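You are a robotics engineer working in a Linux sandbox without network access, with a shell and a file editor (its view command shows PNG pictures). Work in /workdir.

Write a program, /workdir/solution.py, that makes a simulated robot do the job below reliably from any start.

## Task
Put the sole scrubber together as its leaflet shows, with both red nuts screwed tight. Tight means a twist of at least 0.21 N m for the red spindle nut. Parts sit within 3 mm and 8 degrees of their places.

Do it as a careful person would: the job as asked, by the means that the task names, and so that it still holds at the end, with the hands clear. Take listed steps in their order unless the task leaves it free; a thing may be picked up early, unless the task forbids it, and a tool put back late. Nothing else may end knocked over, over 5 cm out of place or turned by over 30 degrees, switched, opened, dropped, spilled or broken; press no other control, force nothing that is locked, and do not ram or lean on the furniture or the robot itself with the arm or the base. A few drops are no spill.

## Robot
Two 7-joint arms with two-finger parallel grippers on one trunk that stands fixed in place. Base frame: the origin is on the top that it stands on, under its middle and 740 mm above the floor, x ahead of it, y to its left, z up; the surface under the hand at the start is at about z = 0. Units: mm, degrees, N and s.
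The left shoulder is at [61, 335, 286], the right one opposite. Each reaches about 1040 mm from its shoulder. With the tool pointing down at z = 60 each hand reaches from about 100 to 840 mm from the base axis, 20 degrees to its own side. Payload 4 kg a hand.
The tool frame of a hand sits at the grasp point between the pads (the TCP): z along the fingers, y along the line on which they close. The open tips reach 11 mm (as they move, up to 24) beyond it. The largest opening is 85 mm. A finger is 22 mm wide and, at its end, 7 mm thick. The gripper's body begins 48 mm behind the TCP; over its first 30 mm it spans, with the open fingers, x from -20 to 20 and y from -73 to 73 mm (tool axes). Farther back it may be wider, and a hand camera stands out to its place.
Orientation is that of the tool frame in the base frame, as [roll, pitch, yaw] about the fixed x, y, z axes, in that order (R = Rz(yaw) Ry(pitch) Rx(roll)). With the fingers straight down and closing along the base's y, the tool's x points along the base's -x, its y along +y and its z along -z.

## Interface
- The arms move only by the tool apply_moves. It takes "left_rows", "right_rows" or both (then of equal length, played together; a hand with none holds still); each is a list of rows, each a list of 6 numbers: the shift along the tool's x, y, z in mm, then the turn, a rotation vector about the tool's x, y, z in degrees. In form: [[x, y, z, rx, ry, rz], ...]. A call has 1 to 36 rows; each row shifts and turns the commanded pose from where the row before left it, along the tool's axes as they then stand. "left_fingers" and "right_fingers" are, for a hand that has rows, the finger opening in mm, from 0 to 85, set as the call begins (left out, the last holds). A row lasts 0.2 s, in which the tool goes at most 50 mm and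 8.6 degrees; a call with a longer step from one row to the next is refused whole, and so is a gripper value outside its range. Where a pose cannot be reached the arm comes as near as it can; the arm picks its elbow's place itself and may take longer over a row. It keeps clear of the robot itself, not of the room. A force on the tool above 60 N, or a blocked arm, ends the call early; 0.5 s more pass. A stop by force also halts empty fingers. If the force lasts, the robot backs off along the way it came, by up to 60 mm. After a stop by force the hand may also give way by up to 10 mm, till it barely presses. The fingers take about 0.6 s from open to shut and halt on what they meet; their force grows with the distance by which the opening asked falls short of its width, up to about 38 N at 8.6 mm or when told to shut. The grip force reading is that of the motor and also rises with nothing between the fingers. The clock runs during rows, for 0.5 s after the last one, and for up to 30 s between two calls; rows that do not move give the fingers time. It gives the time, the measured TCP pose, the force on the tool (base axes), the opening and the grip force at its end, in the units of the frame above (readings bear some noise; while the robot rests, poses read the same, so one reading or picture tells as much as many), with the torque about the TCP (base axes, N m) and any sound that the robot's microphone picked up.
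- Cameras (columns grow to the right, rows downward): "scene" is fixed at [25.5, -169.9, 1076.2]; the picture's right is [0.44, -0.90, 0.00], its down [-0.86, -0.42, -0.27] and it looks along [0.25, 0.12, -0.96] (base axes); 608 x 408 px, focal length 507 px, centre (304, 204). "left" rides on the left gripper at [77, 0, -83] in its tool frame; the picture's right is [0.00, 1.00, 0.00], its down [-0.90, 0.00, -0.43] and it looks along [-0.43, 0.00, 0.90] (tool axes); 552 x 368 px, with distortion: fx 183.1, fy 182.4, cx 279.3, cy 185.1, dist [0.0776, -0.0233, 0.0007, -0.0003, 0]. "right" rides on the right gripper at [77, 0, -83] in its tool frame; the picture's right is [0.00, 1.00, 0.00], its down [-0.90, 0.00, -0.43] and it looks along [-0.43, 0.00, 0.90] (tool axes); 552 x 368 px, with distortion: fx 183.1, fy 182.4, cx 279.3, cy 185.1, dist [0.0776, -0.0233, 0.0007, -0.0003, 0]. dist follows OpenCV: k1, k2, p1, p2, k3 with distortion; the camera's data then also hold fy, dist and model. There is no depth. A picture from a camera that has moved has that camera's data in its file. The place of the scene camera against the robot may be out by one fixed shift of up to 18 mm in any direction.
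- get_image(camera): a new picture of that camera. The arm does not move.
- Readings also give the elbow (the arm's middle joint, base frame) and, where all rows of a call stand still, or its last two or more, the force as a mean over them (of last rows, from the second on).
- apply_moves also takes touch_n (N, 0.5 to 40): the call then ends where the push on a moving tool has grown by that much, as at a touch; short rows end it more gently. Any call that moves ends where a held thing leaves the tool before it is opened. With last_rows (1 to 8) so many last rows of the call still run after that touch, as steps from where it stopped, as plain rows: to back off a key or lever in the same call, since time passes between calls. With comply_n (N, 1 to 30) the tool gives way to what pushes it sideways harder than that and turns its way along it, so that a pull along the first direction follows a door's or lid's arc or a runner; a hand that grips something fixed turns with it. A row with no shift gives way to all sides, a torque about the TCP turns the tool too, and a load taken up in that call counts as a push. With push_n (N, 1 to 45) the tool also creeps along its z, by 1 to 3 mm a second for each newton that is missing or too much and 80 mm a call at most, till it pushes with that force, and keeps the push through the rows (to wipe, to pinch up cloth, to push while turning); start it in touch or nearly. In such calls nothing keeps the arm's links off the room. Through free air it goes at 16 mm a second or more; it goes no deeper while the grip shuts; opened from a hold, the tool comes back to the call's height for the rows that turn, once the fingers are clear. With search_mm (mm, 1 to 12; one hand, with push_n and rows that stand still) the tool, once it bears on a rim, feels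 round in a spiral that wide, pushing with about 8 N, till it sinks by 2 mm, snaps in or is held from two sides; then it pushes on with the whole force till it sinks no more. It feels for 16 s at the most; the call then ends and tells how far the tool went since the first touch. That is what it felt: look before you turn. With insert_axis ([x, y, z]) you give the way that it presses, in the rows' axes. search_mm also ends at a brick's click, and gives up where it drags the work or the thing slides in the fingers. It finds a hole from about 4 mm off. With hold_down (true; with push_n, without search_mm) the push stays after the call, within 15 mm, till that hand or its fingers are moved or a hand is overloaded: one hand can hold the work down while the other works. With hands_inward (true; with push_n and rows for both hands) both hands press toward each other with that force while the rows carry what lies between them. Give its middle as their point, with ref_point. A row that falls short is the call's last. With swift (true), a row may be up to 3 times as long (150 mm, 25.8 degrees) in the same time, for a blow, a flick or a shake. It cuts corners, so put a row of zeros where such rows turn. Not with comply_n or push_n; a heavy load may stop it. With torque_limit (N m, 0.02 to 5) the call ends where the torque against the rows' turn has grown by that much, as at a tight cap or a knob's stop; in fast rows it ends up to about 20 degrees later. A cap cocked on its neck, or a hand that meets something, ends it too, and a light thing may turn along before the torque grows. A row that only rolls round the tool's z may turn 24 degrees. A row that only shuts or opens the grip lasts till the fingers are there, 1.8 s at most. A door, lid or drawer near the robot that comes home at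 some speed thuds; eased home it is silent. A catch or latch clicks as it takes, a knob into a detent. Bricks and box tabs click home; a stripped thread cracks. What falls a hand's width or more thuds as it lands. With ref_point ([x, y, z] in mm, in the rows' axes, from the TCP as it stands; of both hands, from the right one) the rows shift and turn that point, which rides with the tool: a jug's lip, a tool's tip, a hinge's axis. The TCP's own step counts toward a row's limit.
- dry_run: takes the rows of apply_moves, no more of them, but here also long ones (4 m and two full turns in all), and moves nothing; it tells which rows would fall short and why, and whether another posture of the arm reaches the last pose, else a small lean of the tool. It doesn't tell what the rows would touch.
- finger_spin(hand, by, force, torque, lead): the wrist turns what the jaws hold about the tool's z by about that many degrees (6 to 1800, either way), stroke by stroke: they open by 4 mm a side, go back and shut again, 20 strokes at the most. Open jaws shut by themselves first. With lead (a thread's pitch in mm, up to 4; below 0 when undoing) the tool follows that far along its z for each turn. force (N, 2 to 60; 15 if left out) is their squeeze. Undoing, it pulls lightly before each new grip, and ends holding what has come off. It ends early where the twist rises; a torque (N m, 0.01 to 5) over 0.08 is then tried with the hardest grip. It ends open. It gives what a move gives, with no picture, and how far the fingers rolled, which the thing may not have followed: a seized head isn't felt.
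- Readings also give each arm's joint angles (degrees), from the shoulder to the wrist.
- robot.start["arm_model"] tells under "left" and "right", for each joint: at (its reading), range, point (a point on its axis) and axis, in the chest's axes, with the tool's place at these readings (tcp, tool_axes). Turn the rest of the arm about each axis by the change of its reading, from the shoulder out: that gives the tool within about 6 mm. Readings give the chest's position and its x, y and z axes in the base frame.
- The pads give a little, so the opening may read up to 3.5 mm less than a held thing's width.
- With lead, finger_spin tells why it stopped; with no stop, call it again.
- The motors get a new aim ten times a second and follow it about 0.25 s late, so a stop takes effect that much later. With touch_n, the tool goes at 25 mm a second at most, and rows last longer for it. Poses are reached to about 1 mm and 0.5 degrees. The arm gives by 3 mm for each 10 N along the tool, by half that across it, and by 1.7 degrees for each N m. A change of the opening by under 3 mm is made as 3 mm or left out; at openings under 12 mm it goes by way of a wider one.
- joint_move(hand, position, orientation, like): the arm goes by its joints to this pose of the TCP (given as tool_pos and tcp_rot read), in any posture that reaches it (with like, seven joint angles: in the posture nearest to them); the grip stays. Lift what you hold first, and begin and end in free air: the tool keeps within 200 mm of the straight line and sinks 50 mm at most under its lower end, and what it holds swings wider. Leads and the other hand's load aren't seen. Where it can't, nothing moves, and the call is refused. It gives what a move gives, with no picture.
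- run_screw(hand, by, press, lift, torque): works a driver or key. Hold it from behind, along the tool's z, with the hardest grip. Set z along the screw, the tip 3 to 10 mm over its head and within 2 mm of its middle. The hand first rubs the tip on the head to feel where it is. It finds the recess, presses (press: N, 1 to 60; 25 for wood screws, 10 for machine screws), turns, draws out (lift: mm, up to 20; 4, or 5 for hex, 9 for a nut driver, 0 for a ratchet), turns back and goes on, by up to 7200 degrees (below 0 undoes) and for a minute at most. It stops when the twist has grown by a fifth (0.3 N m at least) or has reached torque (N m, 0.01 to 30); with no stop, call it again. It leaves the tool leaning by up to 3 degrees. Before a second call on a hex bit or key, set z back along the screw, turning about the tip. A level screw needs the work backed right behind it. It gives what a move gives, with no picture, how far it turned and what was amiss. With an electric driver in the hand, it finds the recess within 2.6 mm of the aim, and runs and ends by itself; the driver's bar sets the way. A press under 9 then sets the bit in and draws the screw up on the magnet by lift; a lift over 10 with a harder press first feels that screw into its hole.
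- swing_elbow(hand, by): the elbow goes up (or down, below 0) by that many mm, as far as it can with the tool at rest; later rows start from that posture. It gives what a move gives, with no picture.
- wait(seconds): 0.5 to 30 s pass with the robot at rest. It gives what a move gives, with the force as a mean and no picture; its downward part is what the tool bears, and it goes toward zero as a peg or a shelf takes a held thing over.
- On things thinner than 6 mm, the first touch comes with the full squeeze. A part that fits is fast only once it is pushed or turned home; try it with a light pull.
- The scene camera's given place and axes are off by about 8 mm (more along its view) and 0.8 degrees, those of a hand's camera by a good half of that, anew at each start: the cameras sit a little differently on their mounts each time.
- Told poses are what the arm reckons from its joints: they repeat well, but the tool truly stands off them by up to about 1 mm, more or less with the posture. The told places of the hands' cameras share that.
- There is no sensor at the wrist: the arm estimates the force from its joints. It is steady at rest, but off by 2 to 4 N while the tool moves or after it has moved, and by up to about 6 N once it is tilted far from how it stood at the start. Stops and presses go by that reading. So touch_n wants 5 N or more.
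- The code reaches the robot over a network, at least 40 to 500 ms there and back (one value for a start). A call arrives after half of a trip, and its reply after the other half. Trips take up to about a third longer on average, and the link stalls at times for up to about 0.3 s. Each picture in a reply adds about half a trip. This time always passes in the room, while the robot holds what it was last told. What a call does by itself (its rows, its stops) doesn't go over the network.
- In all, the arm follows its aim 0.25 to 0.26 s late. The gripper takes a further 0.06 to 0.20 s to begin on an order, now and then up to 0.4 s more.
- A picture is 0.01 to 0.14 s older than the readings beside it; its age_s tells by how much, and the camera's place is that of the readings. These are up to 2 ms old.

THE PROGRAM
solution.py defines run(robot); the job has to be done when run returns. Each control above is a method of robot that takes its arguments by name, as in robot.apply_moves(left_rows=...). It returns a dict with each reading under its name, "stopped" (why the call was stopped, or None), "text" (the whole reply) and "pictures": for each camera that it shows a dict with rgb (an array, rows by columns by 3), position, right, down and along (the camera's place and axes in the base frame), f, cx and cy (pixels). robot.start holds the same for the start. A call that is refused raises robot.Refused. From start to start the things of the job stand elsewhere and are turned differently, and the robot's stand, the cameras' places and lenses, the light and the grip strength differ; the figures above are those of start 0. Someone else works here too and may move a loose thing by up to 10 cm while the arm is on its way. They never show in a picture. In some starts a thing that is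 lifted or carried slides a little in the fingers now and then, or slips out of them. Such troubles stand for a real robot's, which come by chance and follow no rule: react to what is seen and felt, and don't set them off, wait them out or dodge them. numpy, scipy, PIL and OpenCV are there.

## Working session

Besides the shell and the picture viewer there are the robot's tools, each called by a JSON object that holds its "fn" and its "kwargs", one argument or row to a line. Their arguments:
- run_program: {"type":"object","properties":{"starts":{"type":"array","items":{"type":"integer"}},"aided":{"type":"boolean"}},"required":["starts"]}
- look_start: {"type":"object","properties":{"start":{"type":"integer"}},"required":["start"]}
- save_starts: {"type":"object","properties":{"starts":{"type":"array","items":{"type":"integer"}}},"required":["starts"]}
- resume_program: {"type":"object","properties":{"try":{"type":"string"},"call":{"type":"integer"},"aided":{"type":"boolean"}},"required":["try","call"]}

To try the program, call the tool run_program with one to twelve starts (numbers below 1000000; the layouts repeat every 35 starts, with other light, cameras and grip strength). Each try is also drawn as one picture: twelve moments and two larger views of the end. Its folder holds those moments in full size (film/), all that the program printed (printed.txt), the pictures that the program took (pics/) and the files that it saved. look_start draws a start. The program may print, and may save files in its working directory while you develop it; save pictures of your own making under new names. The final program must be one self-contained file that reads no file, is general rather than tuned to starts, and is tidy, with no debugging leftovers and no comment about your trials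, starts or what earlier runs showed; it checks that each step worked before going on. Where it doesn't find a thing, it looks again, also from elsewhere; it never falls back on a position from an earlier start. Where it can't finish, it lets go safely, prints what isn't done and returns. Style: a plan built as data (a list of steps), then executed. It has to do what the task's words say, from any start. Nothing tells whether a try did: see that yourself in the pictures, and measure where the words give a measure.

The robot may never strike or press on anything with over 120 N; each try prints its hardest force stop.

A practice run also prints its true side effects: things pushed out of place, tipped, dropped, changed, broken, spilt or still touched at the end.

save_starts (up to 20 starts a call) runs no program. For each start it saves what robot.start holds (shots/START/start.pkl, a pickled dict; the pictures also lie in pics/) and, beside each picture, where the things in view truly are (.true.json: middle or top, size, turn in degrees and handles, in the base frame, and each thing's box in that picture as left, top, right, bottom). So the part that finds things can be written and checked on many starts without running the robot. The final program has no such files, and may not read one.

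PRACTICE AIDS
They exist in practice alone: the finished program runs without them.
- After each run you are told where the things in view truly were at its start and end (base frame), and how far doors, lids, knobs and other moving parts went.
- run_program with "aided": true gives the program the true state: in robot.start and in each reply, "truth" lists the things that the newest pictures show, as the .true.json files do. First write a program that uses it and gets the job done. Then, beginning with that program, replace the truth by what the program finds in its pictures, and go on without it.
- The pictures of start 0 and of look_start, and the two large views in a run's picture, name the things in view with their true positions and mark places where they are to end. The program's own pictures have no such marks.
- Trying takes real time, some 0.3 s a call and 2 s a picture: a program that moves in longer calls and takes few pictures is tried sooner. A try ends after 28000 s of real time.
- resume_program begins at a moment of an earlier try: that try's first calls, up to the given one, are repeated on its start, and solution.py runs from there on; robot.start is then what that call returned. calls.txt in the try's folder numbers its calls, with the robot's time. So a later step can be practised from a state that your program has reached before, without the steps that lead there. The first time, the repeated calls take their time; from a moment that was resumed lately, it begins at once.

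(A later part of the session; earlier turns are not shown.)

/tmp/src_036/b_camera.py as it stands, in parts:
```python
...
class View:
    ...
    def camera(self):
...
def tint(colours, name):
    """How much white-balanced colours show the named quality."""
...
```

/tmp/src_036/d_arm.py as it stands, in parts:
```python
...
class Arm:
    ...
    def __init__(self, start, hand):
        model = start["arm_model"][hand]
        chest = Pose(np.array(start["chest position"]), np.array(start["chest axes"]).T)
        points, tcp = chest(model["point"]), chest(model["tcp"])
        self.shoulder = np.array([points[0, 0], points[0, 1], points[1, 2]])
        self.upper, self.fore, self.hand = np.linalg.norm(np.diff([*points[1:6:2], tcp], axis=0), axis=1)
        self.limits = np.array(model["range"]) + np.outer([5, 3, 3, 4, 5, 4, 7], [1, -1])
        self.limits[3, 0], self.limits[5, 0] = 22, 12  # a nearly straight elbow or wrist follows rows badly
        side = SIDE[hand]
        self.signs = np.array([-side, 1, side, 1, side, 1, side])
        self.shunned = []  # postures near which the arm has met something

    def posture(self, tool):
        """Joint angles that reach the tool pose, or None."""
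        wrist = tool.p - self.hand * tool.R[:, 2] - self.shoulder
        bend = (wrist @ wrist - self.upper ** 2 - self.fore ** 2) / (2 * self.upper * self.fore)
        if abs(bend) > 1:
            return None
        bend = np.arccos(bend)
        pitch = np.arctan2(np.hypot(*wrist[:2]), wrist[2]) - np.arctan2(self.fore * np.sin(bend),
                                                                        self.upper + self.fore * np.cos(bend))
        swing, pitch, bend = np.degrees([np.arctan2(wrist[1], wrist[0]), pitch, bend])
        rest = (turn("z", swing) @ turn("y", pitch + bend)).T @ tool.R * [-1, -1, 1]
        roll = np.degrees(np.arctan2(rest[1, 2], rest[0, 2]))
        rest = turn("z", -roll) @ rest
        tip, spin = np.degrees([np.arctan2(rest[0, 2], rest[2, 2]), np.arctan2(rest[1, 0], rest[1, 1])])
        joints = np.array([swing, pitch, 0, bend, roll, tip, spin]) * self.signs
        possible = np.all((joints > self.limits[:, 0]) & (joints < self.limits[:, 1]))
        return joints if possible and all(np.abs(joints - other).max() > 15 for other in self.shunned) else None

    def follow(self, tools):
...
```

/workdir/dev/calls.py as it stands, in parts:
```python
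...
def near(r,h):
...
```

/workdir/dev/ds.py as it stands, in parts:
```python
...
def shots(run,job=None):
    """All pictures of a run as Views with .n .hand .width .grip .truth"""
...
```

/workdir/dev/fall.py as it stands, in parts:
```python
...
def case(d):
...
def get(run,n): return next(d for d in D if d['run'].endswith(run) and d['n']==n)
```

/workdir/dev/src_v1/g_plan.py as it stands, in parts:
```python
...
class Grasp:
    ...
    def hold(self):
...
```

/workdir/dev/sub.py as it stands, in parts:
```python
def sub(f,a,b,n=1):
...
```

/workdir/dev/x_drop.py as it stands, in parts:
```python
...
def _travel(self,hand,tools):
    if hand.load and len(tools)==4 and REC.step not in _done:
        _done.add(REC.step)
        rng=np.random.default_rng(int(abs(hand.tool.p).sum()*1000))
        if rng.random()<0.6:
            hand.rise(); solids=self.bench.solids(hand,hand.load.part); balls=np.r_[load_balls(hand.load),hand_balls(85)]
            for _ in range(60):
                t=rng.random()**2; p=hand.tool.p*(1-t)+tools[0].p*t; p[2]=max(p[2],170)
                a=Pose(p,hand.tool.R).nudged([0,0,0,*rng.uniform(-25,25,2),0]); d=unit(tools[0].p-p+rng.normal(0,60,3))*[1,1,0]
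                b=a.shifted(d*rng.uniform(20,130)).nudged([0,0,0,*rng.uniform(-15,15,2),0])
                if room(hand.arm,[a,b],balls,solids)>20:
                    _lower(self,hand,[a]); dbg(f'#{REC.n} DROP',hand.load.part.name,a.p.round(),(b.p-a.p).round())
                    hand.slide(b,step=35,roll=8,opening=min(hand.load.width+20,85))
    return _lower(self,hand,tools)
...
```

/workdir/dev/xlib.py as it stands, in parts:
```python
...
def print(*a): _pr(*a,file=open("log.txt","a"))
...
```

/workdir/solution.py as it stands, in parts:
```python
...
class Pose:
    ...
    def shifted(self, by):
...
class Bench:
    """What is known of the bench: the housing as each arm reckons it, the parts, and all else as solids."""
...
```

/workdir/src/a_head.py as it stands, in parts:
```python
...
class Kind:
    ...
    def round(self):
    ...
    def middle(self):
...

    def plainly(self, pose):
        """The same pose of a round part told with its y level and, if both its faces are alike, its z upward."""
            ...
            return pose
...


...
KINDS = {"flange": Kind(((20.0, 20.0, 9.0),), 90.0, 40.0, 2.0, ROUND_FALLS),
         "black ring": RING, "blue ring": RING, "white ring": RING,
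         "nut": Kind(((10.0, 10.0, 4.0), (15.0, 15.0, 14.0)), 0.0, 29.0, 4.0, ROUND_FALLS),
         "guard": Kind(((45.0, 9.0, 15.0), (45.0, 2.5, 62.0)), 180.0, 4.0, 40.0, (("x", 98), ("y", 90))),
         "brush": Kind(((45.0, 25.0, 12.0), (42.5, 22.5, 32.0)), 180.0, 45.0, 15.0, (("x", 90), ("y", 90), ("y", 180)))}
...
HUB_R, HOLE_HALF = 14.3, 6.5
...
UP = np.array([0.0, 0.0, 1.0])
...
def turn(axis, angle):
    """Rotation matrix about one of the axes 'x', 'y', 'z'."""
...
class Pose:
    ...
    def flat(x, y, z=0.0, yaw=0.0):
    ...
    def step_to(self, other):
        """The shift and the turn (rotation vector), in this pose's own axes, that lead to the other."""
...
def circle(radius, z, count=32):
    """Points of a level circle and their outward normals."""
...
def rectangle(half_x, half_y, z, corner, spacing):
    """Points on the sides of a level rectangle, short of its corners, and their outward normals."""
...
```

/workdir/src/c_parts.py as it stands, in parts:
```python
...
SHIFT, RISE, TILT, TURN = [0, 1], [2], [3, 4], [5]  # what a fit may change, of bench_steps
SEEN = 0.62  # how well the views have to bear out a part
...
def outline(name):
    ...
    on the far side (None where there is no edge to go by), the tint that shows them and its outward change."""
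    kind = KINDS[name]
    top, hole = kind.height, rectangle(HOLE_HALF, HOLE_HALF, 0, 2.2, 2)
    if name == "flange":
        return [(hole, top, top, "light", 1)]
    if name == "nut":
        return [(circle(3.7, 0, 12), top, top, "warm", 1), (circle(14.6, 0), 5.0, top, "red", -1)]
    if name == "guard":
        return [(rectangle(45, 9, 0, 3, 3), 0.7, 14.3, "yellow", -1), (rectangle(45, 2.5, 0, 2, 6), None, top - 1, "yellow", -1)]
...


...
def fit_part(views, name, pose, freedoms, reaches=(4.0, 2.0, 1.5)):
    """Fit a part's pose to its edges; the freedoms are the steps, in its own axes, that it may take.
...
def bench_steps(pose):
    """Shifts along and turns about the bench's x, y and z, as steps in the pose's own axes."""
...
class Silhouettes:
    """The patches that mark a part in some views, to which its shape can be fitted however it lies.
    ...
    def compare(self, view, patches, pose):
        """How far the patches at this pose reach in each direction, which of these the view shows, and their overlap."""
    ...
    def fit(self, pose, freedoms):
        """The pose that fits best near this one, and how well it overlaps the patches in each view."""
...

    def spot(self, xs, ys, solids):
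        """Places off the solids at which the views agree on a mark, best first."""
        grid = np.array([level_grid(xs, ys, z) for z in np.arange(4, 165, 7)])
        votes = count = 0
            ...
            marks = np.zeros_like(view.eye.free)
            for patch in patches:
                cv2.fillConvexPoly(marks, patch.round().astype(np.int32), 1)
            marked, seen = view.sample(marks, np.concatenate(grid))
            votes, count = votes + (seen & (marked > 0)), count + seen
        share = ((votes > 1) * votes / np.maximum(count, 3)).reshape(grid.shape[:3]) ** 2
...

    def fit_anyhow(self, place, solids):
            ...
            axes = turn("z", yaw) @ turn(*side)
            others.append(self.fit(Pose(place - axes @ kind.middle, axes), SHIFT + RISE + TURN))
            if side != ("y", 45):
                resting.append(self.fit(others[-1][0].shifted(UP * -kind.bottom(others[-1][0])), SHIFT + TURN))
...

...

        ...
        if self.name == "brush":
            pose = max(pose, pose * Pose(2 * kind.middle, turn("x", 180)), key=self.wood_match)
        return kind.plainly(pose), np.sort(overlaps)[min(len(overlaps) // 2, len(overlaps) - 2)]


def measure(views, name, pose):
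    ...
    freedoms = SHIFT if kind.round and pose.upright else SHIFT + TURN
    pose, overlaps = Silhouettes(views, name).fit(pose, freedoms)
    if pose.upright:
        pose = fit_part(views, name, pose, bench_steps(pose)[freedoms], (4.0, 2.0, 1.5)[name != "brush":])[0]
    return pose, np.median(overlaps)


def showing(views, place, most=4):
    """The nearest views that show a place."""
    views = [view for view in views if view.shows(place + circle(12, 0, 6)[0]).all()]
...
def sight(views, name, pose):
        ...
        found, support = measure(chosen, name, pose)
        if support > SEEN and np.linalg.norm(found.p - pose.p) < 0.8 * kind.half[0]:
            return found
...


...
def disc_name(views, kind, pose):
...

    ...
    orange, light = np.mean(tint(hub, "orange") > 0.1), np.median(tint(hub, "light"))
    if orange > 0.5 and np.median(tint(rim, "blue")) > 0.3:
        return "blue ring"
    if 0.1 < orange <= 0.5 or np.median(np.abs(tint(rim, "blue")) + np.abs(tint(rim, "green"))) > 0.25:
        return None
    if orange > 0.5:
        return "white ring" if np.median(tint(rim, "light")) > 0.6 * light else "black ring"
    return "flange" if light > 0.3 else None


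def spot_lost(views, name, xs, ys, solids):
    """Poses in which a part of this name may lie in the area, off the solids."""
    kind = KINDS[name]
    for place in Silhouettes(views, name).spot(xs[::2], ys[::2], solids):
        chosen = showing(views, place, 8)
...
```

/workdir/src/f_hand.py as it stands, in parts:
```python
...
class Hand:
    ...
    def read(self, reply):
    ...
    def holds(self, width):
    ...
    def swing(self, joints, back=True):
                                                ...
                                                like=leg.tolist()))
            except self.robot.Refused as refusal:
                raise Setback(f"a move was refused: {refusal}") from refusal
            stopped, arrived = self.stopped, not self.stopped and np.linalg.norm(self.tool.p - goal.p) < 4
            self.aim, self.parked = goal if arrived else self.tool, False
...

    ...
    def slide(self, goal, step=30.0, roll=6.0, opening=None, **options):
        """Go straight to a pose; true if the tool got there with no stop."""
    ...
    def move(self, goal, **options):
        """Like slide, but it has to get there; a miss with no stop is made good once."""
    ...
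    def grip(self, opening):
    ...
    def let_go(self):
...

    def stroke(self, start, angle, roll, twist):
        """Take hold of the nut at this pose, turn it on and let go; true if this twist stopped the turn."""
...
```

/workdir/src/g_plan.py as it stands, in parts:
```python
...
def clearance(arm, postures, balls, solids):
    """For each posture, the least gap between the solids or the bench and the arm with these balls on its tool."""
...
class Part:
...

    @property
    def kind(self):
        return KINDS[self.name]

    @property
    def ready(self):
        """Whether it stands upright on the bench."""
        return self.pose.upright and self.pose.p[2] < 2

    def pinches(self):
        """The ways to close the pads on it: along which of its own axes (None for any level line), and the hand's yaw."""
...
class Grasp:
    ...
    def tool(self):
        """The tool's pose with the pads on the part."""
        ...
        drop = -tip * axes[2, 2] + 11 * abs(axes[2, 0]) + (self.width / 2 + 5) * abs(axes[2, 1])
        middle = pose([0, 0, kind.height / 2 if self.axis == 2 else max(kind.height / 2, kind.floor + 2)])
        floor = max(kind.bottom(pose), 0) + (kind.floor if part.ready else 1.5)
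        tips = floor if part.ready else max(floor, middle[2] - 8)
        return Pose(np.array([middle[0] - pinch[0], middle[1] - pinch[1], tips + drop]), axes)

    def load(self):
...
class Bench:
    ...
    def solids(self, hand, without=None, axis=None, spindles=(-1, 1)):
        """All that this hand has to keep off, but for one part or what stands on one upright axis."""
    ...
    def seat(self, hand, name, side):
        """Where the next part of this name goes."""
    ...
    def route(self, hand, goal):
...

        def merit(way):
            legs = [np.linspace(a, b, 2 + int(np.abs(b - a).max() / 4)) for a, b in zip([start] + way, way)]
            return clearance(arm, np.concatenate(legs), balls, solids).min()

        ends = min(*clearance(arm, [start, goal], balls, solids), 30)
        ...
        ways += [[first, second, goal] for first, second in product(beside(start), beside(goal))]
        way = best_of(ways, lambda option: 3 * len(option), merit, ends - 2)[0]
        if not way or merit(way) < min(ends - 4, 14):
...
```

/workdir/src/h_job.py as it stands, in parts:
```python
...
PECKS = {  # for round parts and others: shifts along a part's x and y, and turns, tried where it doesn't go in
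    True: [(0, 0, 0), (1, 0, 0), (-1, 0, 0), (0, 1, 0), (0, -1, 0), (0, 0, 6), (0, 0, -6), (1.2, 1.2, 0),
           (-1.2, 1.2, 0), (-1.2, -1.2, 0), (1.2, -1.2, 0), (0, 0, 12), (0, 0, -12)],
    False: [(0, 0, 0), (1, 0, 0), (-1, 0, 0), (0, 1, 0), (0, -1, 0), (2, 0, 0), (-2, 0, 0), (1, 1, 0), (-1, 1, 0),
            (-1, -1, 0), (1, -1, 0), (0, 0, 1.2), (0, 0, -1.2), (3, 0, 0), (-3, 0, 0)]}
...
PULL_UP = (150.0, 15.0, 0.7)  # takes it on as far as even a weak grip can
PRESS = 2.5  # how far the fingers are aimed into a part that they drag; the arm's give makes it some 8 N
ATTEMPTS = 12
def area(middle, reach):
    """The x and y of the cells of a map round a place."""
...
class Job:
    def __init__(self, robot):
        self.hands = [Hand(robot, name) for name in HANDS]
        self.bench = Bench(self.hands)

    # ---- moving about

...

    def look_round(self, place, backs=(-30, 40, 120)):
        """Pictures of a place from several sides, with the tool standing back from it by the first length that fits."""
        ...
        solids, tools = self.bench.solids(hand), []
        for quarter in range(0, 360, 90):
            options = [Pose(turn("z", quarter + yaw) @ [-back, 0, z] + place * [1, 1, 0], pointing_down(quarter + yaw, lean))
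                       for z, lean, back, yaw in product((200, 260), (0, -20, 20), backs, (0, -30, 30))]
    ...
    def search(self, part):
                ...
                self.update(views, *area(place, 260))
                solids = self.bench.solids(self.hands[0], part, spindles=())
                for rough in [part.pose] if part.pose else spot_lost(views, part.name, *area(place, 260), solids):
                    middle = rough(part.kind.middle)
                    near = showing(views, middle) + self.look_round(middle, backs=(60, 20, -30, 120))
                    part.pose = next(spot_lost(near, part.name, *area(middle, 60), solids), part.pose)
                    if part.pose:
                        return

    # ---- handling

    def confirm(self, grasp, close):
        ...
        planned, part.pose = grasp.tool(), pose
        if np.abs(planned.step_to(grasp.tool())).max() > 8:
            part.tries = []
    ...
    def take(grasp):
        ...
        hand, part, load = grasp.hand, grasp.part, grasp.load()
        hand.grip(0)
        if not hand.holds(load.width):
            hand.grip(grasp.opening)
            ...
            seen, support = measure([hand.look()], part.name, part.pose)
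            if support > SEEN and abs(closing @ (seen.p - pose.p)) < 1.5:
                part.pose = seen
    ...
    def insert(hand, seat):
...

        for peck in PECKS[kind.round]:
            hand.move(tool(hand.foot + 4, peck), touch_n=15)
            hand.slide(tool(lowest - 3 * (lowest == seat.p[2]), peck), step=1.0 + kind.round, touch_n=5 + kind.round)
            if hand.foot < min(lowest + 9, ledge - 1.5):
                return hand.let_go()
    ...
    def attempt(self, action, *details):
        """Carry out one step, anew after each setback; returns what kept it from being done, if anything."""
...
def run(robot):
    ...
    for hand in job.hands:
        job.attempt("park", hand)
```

```bash
cd /workdir && rm -rf /tmp/src_037 && cp -r src /tmp/src_037 && cat > /tmp/e1.py <<'E'
exec(open('dev/sub.py').read())
# flange test
sub('src/c_parts.py','''    if orange > 0.5 and np.median(tint(rim, "blue")) > 0.3:
        return "blue ring"
    if 0.1 < orange <= 0.5 or np.median(np.abs(tint(rim, "blue")) + np.abs(tint(rim, "green"))) > 0.25:
        return None
    if orange > 0.5:
        return "white ring" if np.median(tint(rim, "light")) > 0.6 * light else "black ring"
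    return "flange" if light > 0.3 else None
''','''    tinge = np.median(np.abs(tint(rim, "blue")) + np.abs(tint(rim, "green")))
    if orange > 0.5 and np.median(tint(rim, "blue")) > 0.3:
        return "blue ring"
    if orange > 0.5 and tinge < 0.25:
        return "white ring" if np.median(tint(rim, "light")) > 0.6 * light else "black ring"
    return "flange" if orange < 0.1 and light > 0.22 + 2.2 * tinge else None
''')
# refusals
sub('src/d_arm.py','''        self.shunned = []  # postures near which the arm has met something
''','''        self.shunned = []  # postures near which the arm has met something, or was not let pass
''')
sub('src/d_arm.py','''        return joints if possible and all(np.abs(joints - other).max() > 15 for other in self.shunned) else None
''','''        return joints if possible and not self.trespasses(joints) else None

    def trespasses(self, postures):
        """How many of the shunned postures these come near."""
        return sum(np.abs(postures - other).max(-1).min() < 15 for other in self.shunned)
''')
sub('src/f_hand.py','''            except self.robot.Refused as refusal:
''','''            except self.robot.Refused as refusal:
                self.arm.shunned += [(start + leg) / 2, joints]
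''')
sub('src/g_plan.py','''        def merit(way):
            legs = [np.linspace(a, b, 2 + int(np.abs(b - a).max() / 4)) for a, b in zip([start] + way, way)]
            return clearance(arm, np.concatenate(legs), balls, solids).min()
''','''        def postures(way):
            return np.concatenate([np.linspace(a, b, 2 + int(np.abs(b - a).max() / 4)) for a, b in zip([start] + way, way)])

        def merit(way):
            return clearance(arm, postures(way), balls, solids).min()
''')
sub('src/g_plan.py','''lambda option: 3 * len(option), merit, ends - 2)[0]''','''lambda option: 3 * len(option) + 10 * arm.trespasses(postures(option)), merit, ends - 2)[0]''')
# guard by its foot
sub('src/g_plan.py','''    @property
    def width(self):
        return self.part.kind.height if self.axis == 2 else self.part.kind.width
''','''    @property
    def by_foot(self):
        """A guard on its side is pinched above its plate by the foot, as the plate's thin edge gives no hold."""
        return self.part.name == "guard" and self.axis == 2 and abs(self.part.pose.R[2, 1]) > 0.7

    @property
    def width(self):
        kind = self.part.kind
        return kind.slabs[0][2] if self.by_foot else kind.height if self.axis == 2 else kind.width
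''')
sub('src/g_plan.py','''        middle = pose([0, 0, kind.height / 2 if self.axis == 2 else max(kind.height / 2, kind.floor + 2)])
''','''        middle = pose([0, 0, self.width / 2 if self.axis == 2 else max(kind.height / 2, kind.floor + 2)])
''')
sub('src/g_plan.py','''        tips = floor if part.ready else max(floor, middle[2] - 8)
''','''        tips = floor if part.ready else max(floor, middle[2] + (1 if self.by_foot else -8))
''')
sub('src/h_job.py','''        hand.grip(0)
        if not hand.holds(load.width):''','''        hand.grip(max(load.width - SQUEEZE, 0))
        if not hand.holds(load.width):''')
sub('src/h_job.py','''PRESS = 2.5 ''','''SQUEEZE = 12.0  # short of a part's width: the full grip, and fingers that miss it don't reach on into the bench
PRESS = 2.5 ''')
sub('src/h_job.py','''        for peck in PECKS[kind.round]:
            hand.move(tool(hand.foot + 4, peck), touch_n=15)
            hand.slide(tool(lowest - 3 * (lowest == seat.p[2]), peck), step=1.0 + kind.round, touch_n=5 + kind.round)
''','''        for (scale, force), steps in product(((1, 5 + kind.round), (0.5, 11)), PECKS[kind.round]):
            peck = scale * np.array(steps)
            hand.move(tool(hand.foot + 4, peck), touch_n=15)
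            hand.slide(tool(lowest - 3 * (lowest == seat.p[2]), peck), step=1.0 + kind.round, touch_n=force)
''')
# an upturned nut
sub('src/c_parts.py','''    kind = KINDS[name]
    top, hole = kind.height, rectangle(HOLE_HALF, HOLE_HALF, 0, 2.2, 2)
''','''    top, hole = KINDS[name.removeprefix("upturned ")].height, rectangle(HOLE_HALF, HOLE_HALF, 0, 2.2, 2)
''')
sub('src/c_parts.py','''    if name == "nut":
        return [(circle(3.7, 0, 12), top, top, "warm", 1), (circle(14.6, 0), 5.0, top, "red", -1)]
''','''    if name.endswith("nut"):
        return [(circle(3.7, 0, 12), top, top, "warm", 1), (circle(14.6, 0), *((5.0, top) if name == "nut" else (0.0, 9.0)), "red", -1)]
''')
E
python /tmp/e1.py; cat > /tmp/a6.py <<'E'
exec(open('/workdir/dev/ds.py').read())
import collections
res=collections.defaultdict(list)
for run in [os.path.basename(d) for d in sorted(glob.glob('/workdir/runs/03[567]_start*'))]:
    job,V=shots(run)
    for v in V:
        if v.n<64: continue
        for t in v.truth:
            if 'nut' not in t['name'] or t['centre'][2]>12 or 20<t['tilt']<160: continue
            c=np.array(t['centre']); d=np.linalg.norm(v.camera.p-c)
            if d>260 or not showing([v],c): continue
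            pose=Pose.flat(c[0],c[1],0); pose,ov=Silhouettes([v],'nut').fit(pose,SHIFT)
            if ov[0]<0.62: continue
            s=[fit_part([v],n,pose,bench_steps(pose)[SHIFT],(2.0,1.5))[1] for n in ('nut','upturned nut')]
            ang=np.degrees(np.arccos((v.camera.p-c)[2]/d))
            res[t['tilt']>90,'near' if d<200 else 'far',int(ang//15)*15].append((s[1]-s[0],*s))
for k in sorted(res): print(k,len(res[k]),np.percentile(np.array(res[k])[:,0],[0,5,50,95,100]),np.median(res[k],0)[1:])
E
python /tmp/a6.py
```

```text
(False, 'far', 0) 27 [-0.18 -0.17 -0.07  0.02  0.02] [0.98 0.91]
(False, 'far', 15) 16 [-0.32 -0.27 -0.14  0.01  0.02] [0.93 0.81]
(False, 'far', 30) 35 [-0.68 -0.61 -0.23 -0.16  0.  ] [0.91 0.7 ]
(False, 'far', 45) 42 [-0.77 -0.68 -0.32 -0.16  0.09] [0.93 0.53]
(False, 'far', 60) 2 [-0.48 -0.46 -0.31 -0.15 -0.14] [0.74 0.43]
(False, 'near', 0) 22 [-0.59 -0.54 -0.23 -0.05 -0.05] [0.93 0.61]
(False, 'near', 15) 86 [-0.55 -0.43 -0.2  -0.05  0.09] [0.89 0.73]
(False, 'near', 30) 86 [-0.68 -0.57 -0.27 -0.12 -0.02] [0.82 0.51]
(False, 'near', 45) 19 [-0.7  -0.6  -0.48 -0.18 -0.16] [0.75 0.27]
(False, 'near', 60) 5 [-0.48 -0.45 -0.32 -0.14 -0.11] [0.75 0.41]
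(True, 'far', 0) 2 [0.02 0.03 0.08 0.13 0.14] [0.92 1.  ]
(True, 'far', 15) 1 [0.07 0.07 0.07 0.07 0.07] [0.93 1.  ]
(True, 'far', 30) 2 [0.14 0.15 0.27 0.4  0.41] [0.68 0.95]
(True, 'far', 45) 4 [0.41 0.42 0.47 0.57 0.59] [0.39 0.86]
(True, 'near', 0) 1 [0.34 0.34 0.34 0.34 0.34] [0.59 0.93]
(True, 'near', 15) 4 [0.18 0.19 0.25 0.31 0.32] [0.61 0.85]
(True, 'near', 30) 6 [-0.18 -0.07  0.38  0.53  0.55] [0.36 0.82]
(True, 'near', 45) 2 [0.36 0.37 0.42 0.47 0.48] [0.43 0.85]
```

```bash
cd /workdir && cat > /tmp/e2.py <<'E'
exec(open('dev/sub.py').read())
sub('src/c_parts.py','''    pose, overlaps = Silhouettes(views, name).fit(pose, freedoms)
    if pose.upright:
        pose = fit_part(views, name, pose, bench_steps(pose)[freedoms], (4.0, 2.0, 1.5)[name != "brush":])[0]
    return pose, np.median(overlaps)
''','''    pose, overlaps = Silhouettes(views, name).fit(pose, freedoms)
    if pose.upright:
        details = pose, bench_steps(pose)[freedoms], (4.0, 2.0, 1.5)[name != "brush":]
        pose, share = fit_part(views, name, *details)
        if name == "nut" and fit_part(views, "upturned nut", *details)[1] > share + 0.15:
            pose = kind.upturned(pose)
    return pose, np.median(overlaps)
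''')
sub('src/c_parts.py','''pose * Pose(2 * kind.middle, turn("x", 180)), key''','''kind.upturned(pose), key''')
sub('src/a_head.py','''    def plainly(self, pose):''','''    def upturned(self, pose):
        return pose * Pose(2 * self.middle, turn("x", 180))

    def plainly(self, pose):''')
sub('src/c_parts.py','''np.linalg.norm(found.p - pose.p) < 0.8''','''np.linalg.norm(found(kind.middle) - pose(kind.middle)) < 0.8''')
sub('src/h_job.py','''        if np.abs(planned.step_to(grasp.tool())).max() > 8:''','''        if not part.ready or np.abs(planned.step_to(grasp.tool())).max() > 8:''')
sub('src/h_job.py','''            if support > SEEN and abs(closing''','''            if support > SEEN and seen.upright and abs(closing''')
sub('src/c_parts.py','''    def spot(self, xs, ys, solids):
        """Places off the solids at which the views agree on a mark, best first."""
''','''    def spot(self, xs, ys, solids, known):
        """Places off the solids at which the views agree on a mark that no part in a known pose accounts for, best first."""
''')
sub('src/c_parts.py','''            for patch in patches:
                cv2.fillConvexPoly(marks, patch.round().astype(np.int32), 1)
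''','''            for patch in patches:
                if all(self.compare(view, [patch], pose)[2] < 0.5 for pose in known):
                    cv2.fillConvexPoly(marks, patch.round().astype(np.int32), 1)
''')
sub('src/c_parts.py','''            others.append(self.fit(Pose(place - axes @ kind.middle, axes), SHIFT + RISE + TURN))
''','''            mark = UP * kind.height if kind.period == 90 else kind.middle
            others.append(self.fit(Pose(place - axes @ mark, axes), SHIFT + RISE + TURN))
''')
sub('src/c_parts.py','''def spot_lost(views, name, xs, ys, solids):
    """Poses in which a part of this name may lie in the area, off the solids."""
''','''def spot_lost(views, name, xs, ys, solids, known):
    """Poses in which a part of this name may lie in the area, off the solids and besides the known poses of its like."""
''')
sub('src/c_parts.py','''.spot(xs[::2], ys[::2], solids):''','''.spot(xs[::2], ys[::2], solids, known):''')
sub('src/h_job.py','''                solids = self.bench.solids(self.hands[0], part, spindles=())
                for rough in [part.pose] if part.pose else spot_lost(views, part.name, *area(place, 260), solids):
''','''                rest = (self.bench.solids(self.hands[0], part, spindles=()),
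                        [other.pose for other in self.bench.parts if other.pose and other is not part and other.kind is part.kind])
                for rough in [part.pose] if part.pose else spot_lost(views, part.name, *area(place, 260), *rest):
''')
sub('src/h_job.py','''*area(middle, 60), solids), part.pose)''','''*area(middle, 60), *rest), part.pose)''')
E
python /tmp/e2.py; python dev/mkfall.py /tmp/fall2.pkl '037_*' | wc -l
cat > /tmp/f4.py <<'E'
exec(open('/workdir/dev/fall.py').read())
from multiprocessing import Pool
def one(d):
    if not d['truth']: return ''
    t=d['truth'][0]; c=np.array(t['centre']); name=d['name']; kind=KINDS[name]
    if os.environ.get('HARD') and (t['tilt']<3 or (kind.period==90 and t['tilt']>177)) and c[2]<35: return ''
    job,R=case(d); t0=time.time(); S=job.bench.solids(job.hands[0],spindles=()); P=None
    K=[p.pose for p in job.bench.parts if p.pose and p.kind.slabs==kind.slabs]
    for i,(place,V) in enumerate(R):
        P=len(V)>1 and next(spot_lost(V,name,*area(place,260),S,K),None)
        if P:
            m=P(kind.middle)
            if i+1<len(R) and np.linalg.norm((R[i+1][0]-m)[:2])<70: P=next(spot_lost(showing(V,m)+R[i+1][1],name,*area(m,60),S,K),P)
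            break
    head=f"{d['run'][-2:]} {d['n']} {name} {c} {t['tilt']} round {i}/{len(R)} {time.time()-t0:.0f}s"
    if not P: return 'BAD '+head+' none'
    e=min((P(kind.middle)-u['centre'] for u in d['truth']),key=np.linalg.norm); tilt=np.degrees(np.arccos(np.clip(P.R[2,2],-1,1))); tt=min(t['tilt'],180-t['tilt']) if kind.period==90 else t['tilt']
    return ('BAD ' if np.linalg.norm(e)>4 or abs(tilt-tt)>12 else 'ok  ')+head+f' err {e.round(1)} tilt {tilt:.0f} z {P.R[:,2].round(1)}'
if __name__=='__main__':
    cv2.setNumThreads(1)
    with Pool(2) as p:
        n=0
        for l in p.imap(one,[d for d in D if len(sys.argv)<2 or d['name'].split()[-1] in sys.argv[1]]):
            n+=l.startswith('ok')
            if l.startswith('BAD') or (l and 'round 0' not in l): print(l,flush=True)
        print(n,'ok')
E
time HARD=1 FALL=/tmp/fall2.pkl python /tmp/f4.py ring,flange,nut,brush
```

```text
151
BAD 36 538 white ring [417.  22.  77.] 90 round 3/4 39s none
ok  36 600 white ring [ 405. -283.   28.] 90 round 1/3 22s err [ 0.  -0.9 -0.5] tilt 90 z [-0.9  0.5  0. ]
ok  37 1521 nut [408. 246.   7.] 180 round 1/2 21s err [-0.3  0.8  0. ] tilt 180 z [ 0.  0. -1.]
BAD 38 420 blue ring [ 483. -122.   78.] 90 round 1/9 25s err [-0.5 -3.5 -7. ] tilt 90 z [0.9 0.4 0. ]
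BAD 38 569 blue ring [ 484. -119.   77.] 90 round 7/8 62s none
BAD 41 978 nut [530.  66.  10.] 25 round 0/2 9s err [-0.9  0.3  0.1] tilt 0 z [0. 0. 1.]
BAD 45 903 flange [  6. -62.  20.] 65 round 5/7 90s err [ 0.9 -1.6 -3.1] tilt 45 z [-0.4 -0.6  0.7]
BAD 45 990 flange [  9. -59.  20.] 90 round 8/9 69s none
BAD 47 786 flange [339. -11.   9.] 167 round 0/2 27s err [ 0.5 -0.6 -4.5] tilt 0 z [-0. -0.  1.]
BAD 47 1231 nut [ -42. -491.   14.] 101 round 8/9 35s none
BAD 49 197 brush [413. -38.  74.] 10 round 0/2 12s err [ -0.5  -2.1 -10.5] tilt 0 z [ 0. -0.  1.]
BAD 49 694 flange [340. -98.   9.] 14 round 0/2 29s err [ 0.7 -0.7 -0.5] tilt 0 z [0. 0. 1.]
BAD 51 895 nut [512.   9.  11.] 164 round 0/2 9s err [-1.   0.5 -4. ] tilt 0 z [0. 0. 1.]
BAD 51 955 nut [513.  15.  11.] 164 round 1/2 11s none
ok  52 381 blue ring [465. 127.  28.] 90 round 1/3 19s err [-0.5 -1.1 -0.5] tilt 90 z [-0.7  0.7  0. ]
ok  52 548 white ring [472. -89.  28.] 90 round 1/3 27s err [-1.  -0.3 -0.5] tilt 90 z [-0.9  0.4  0. ]
ok  52 590 white ring [ 467. -101.   27.] 90 round 2/4 38s err [-0.6 -0.5  0.5] tilt 90 z [-1.   0.3  0. ]
ok  52 654 white ring [ 480. -402.   28.] 90 round 1/3 25s err [-1.1 -0.  -0.5] tilt 90 z [ 0.9 -0.5  0. ]
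23 ok
real	7m0.576s
user	13m43.781s
sys	0m4.662s
```

```bash
cd /workdir && cat > /tmp/e3.py <<'E'
exec(open('dev/sub.py').read())
sub('src/h_job.py','''    def look_round(self, place, backs=(-30, 40, 120)):''','''    def look_round(self, place, backs=(-30, 40, 120)):''')
sub('src/h_job.py','''        for quarter in range(0, 360, 90):
            options''','''        for quarter in np.arange(0, 360, 90) + 25 * self.vain_searches:
            options''')
sub('src/h_job.py','''        self.bench = Bench(self.hands)
''','''        self.bench = Bench(self.hands)
        self.vain_searches = 0  # after each of them the hands look from other sides
''')
sub('src/h_job.py','''                    if part.pose:
                        return

''','''                    if part.pose:
                        return
        self.vain_searches += 1

''')
sub('src/f_hand.py','''    def stroke(self''','''    def unload(self):
        """Set the load down on whatever is under it."""
        above = self.aim
        self.slide(above.shifted(UP * -above.p[2]), step=8, touch_n=6)
        self.let_go()
        self.slide(above, touch_n=12)

    def stroke(self''')
sub('src/h_job.py','''        job.attempt("park", hand)
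''','''        if job.attempt("park", hand) and hand.load:
            with suppress(Setback):
                hand.unload()
''')
E
python /tmp/e3.py
cat > dev/x_drop2.py <<'E'

# ---- experiment: only some steps
_mount=Job.mount
Job.mount=lambda j,n,s: _mount(j,n,s) if n in ONLY else None
E
sed -i 's/if rng.random()<0.6:/if rng.random()<RATE:/' dev/x_drop.py
(cat src/[a-h]_*.py dev/hooks.py dev/rec.py; echo "RATE=1.0; ONLY=('guard','nut')"; cat dev/x_drop.py dev/x_drop2.py) > solution.py; python -c "import solution"; rm -f log.txt
```

```text
(no output)
```

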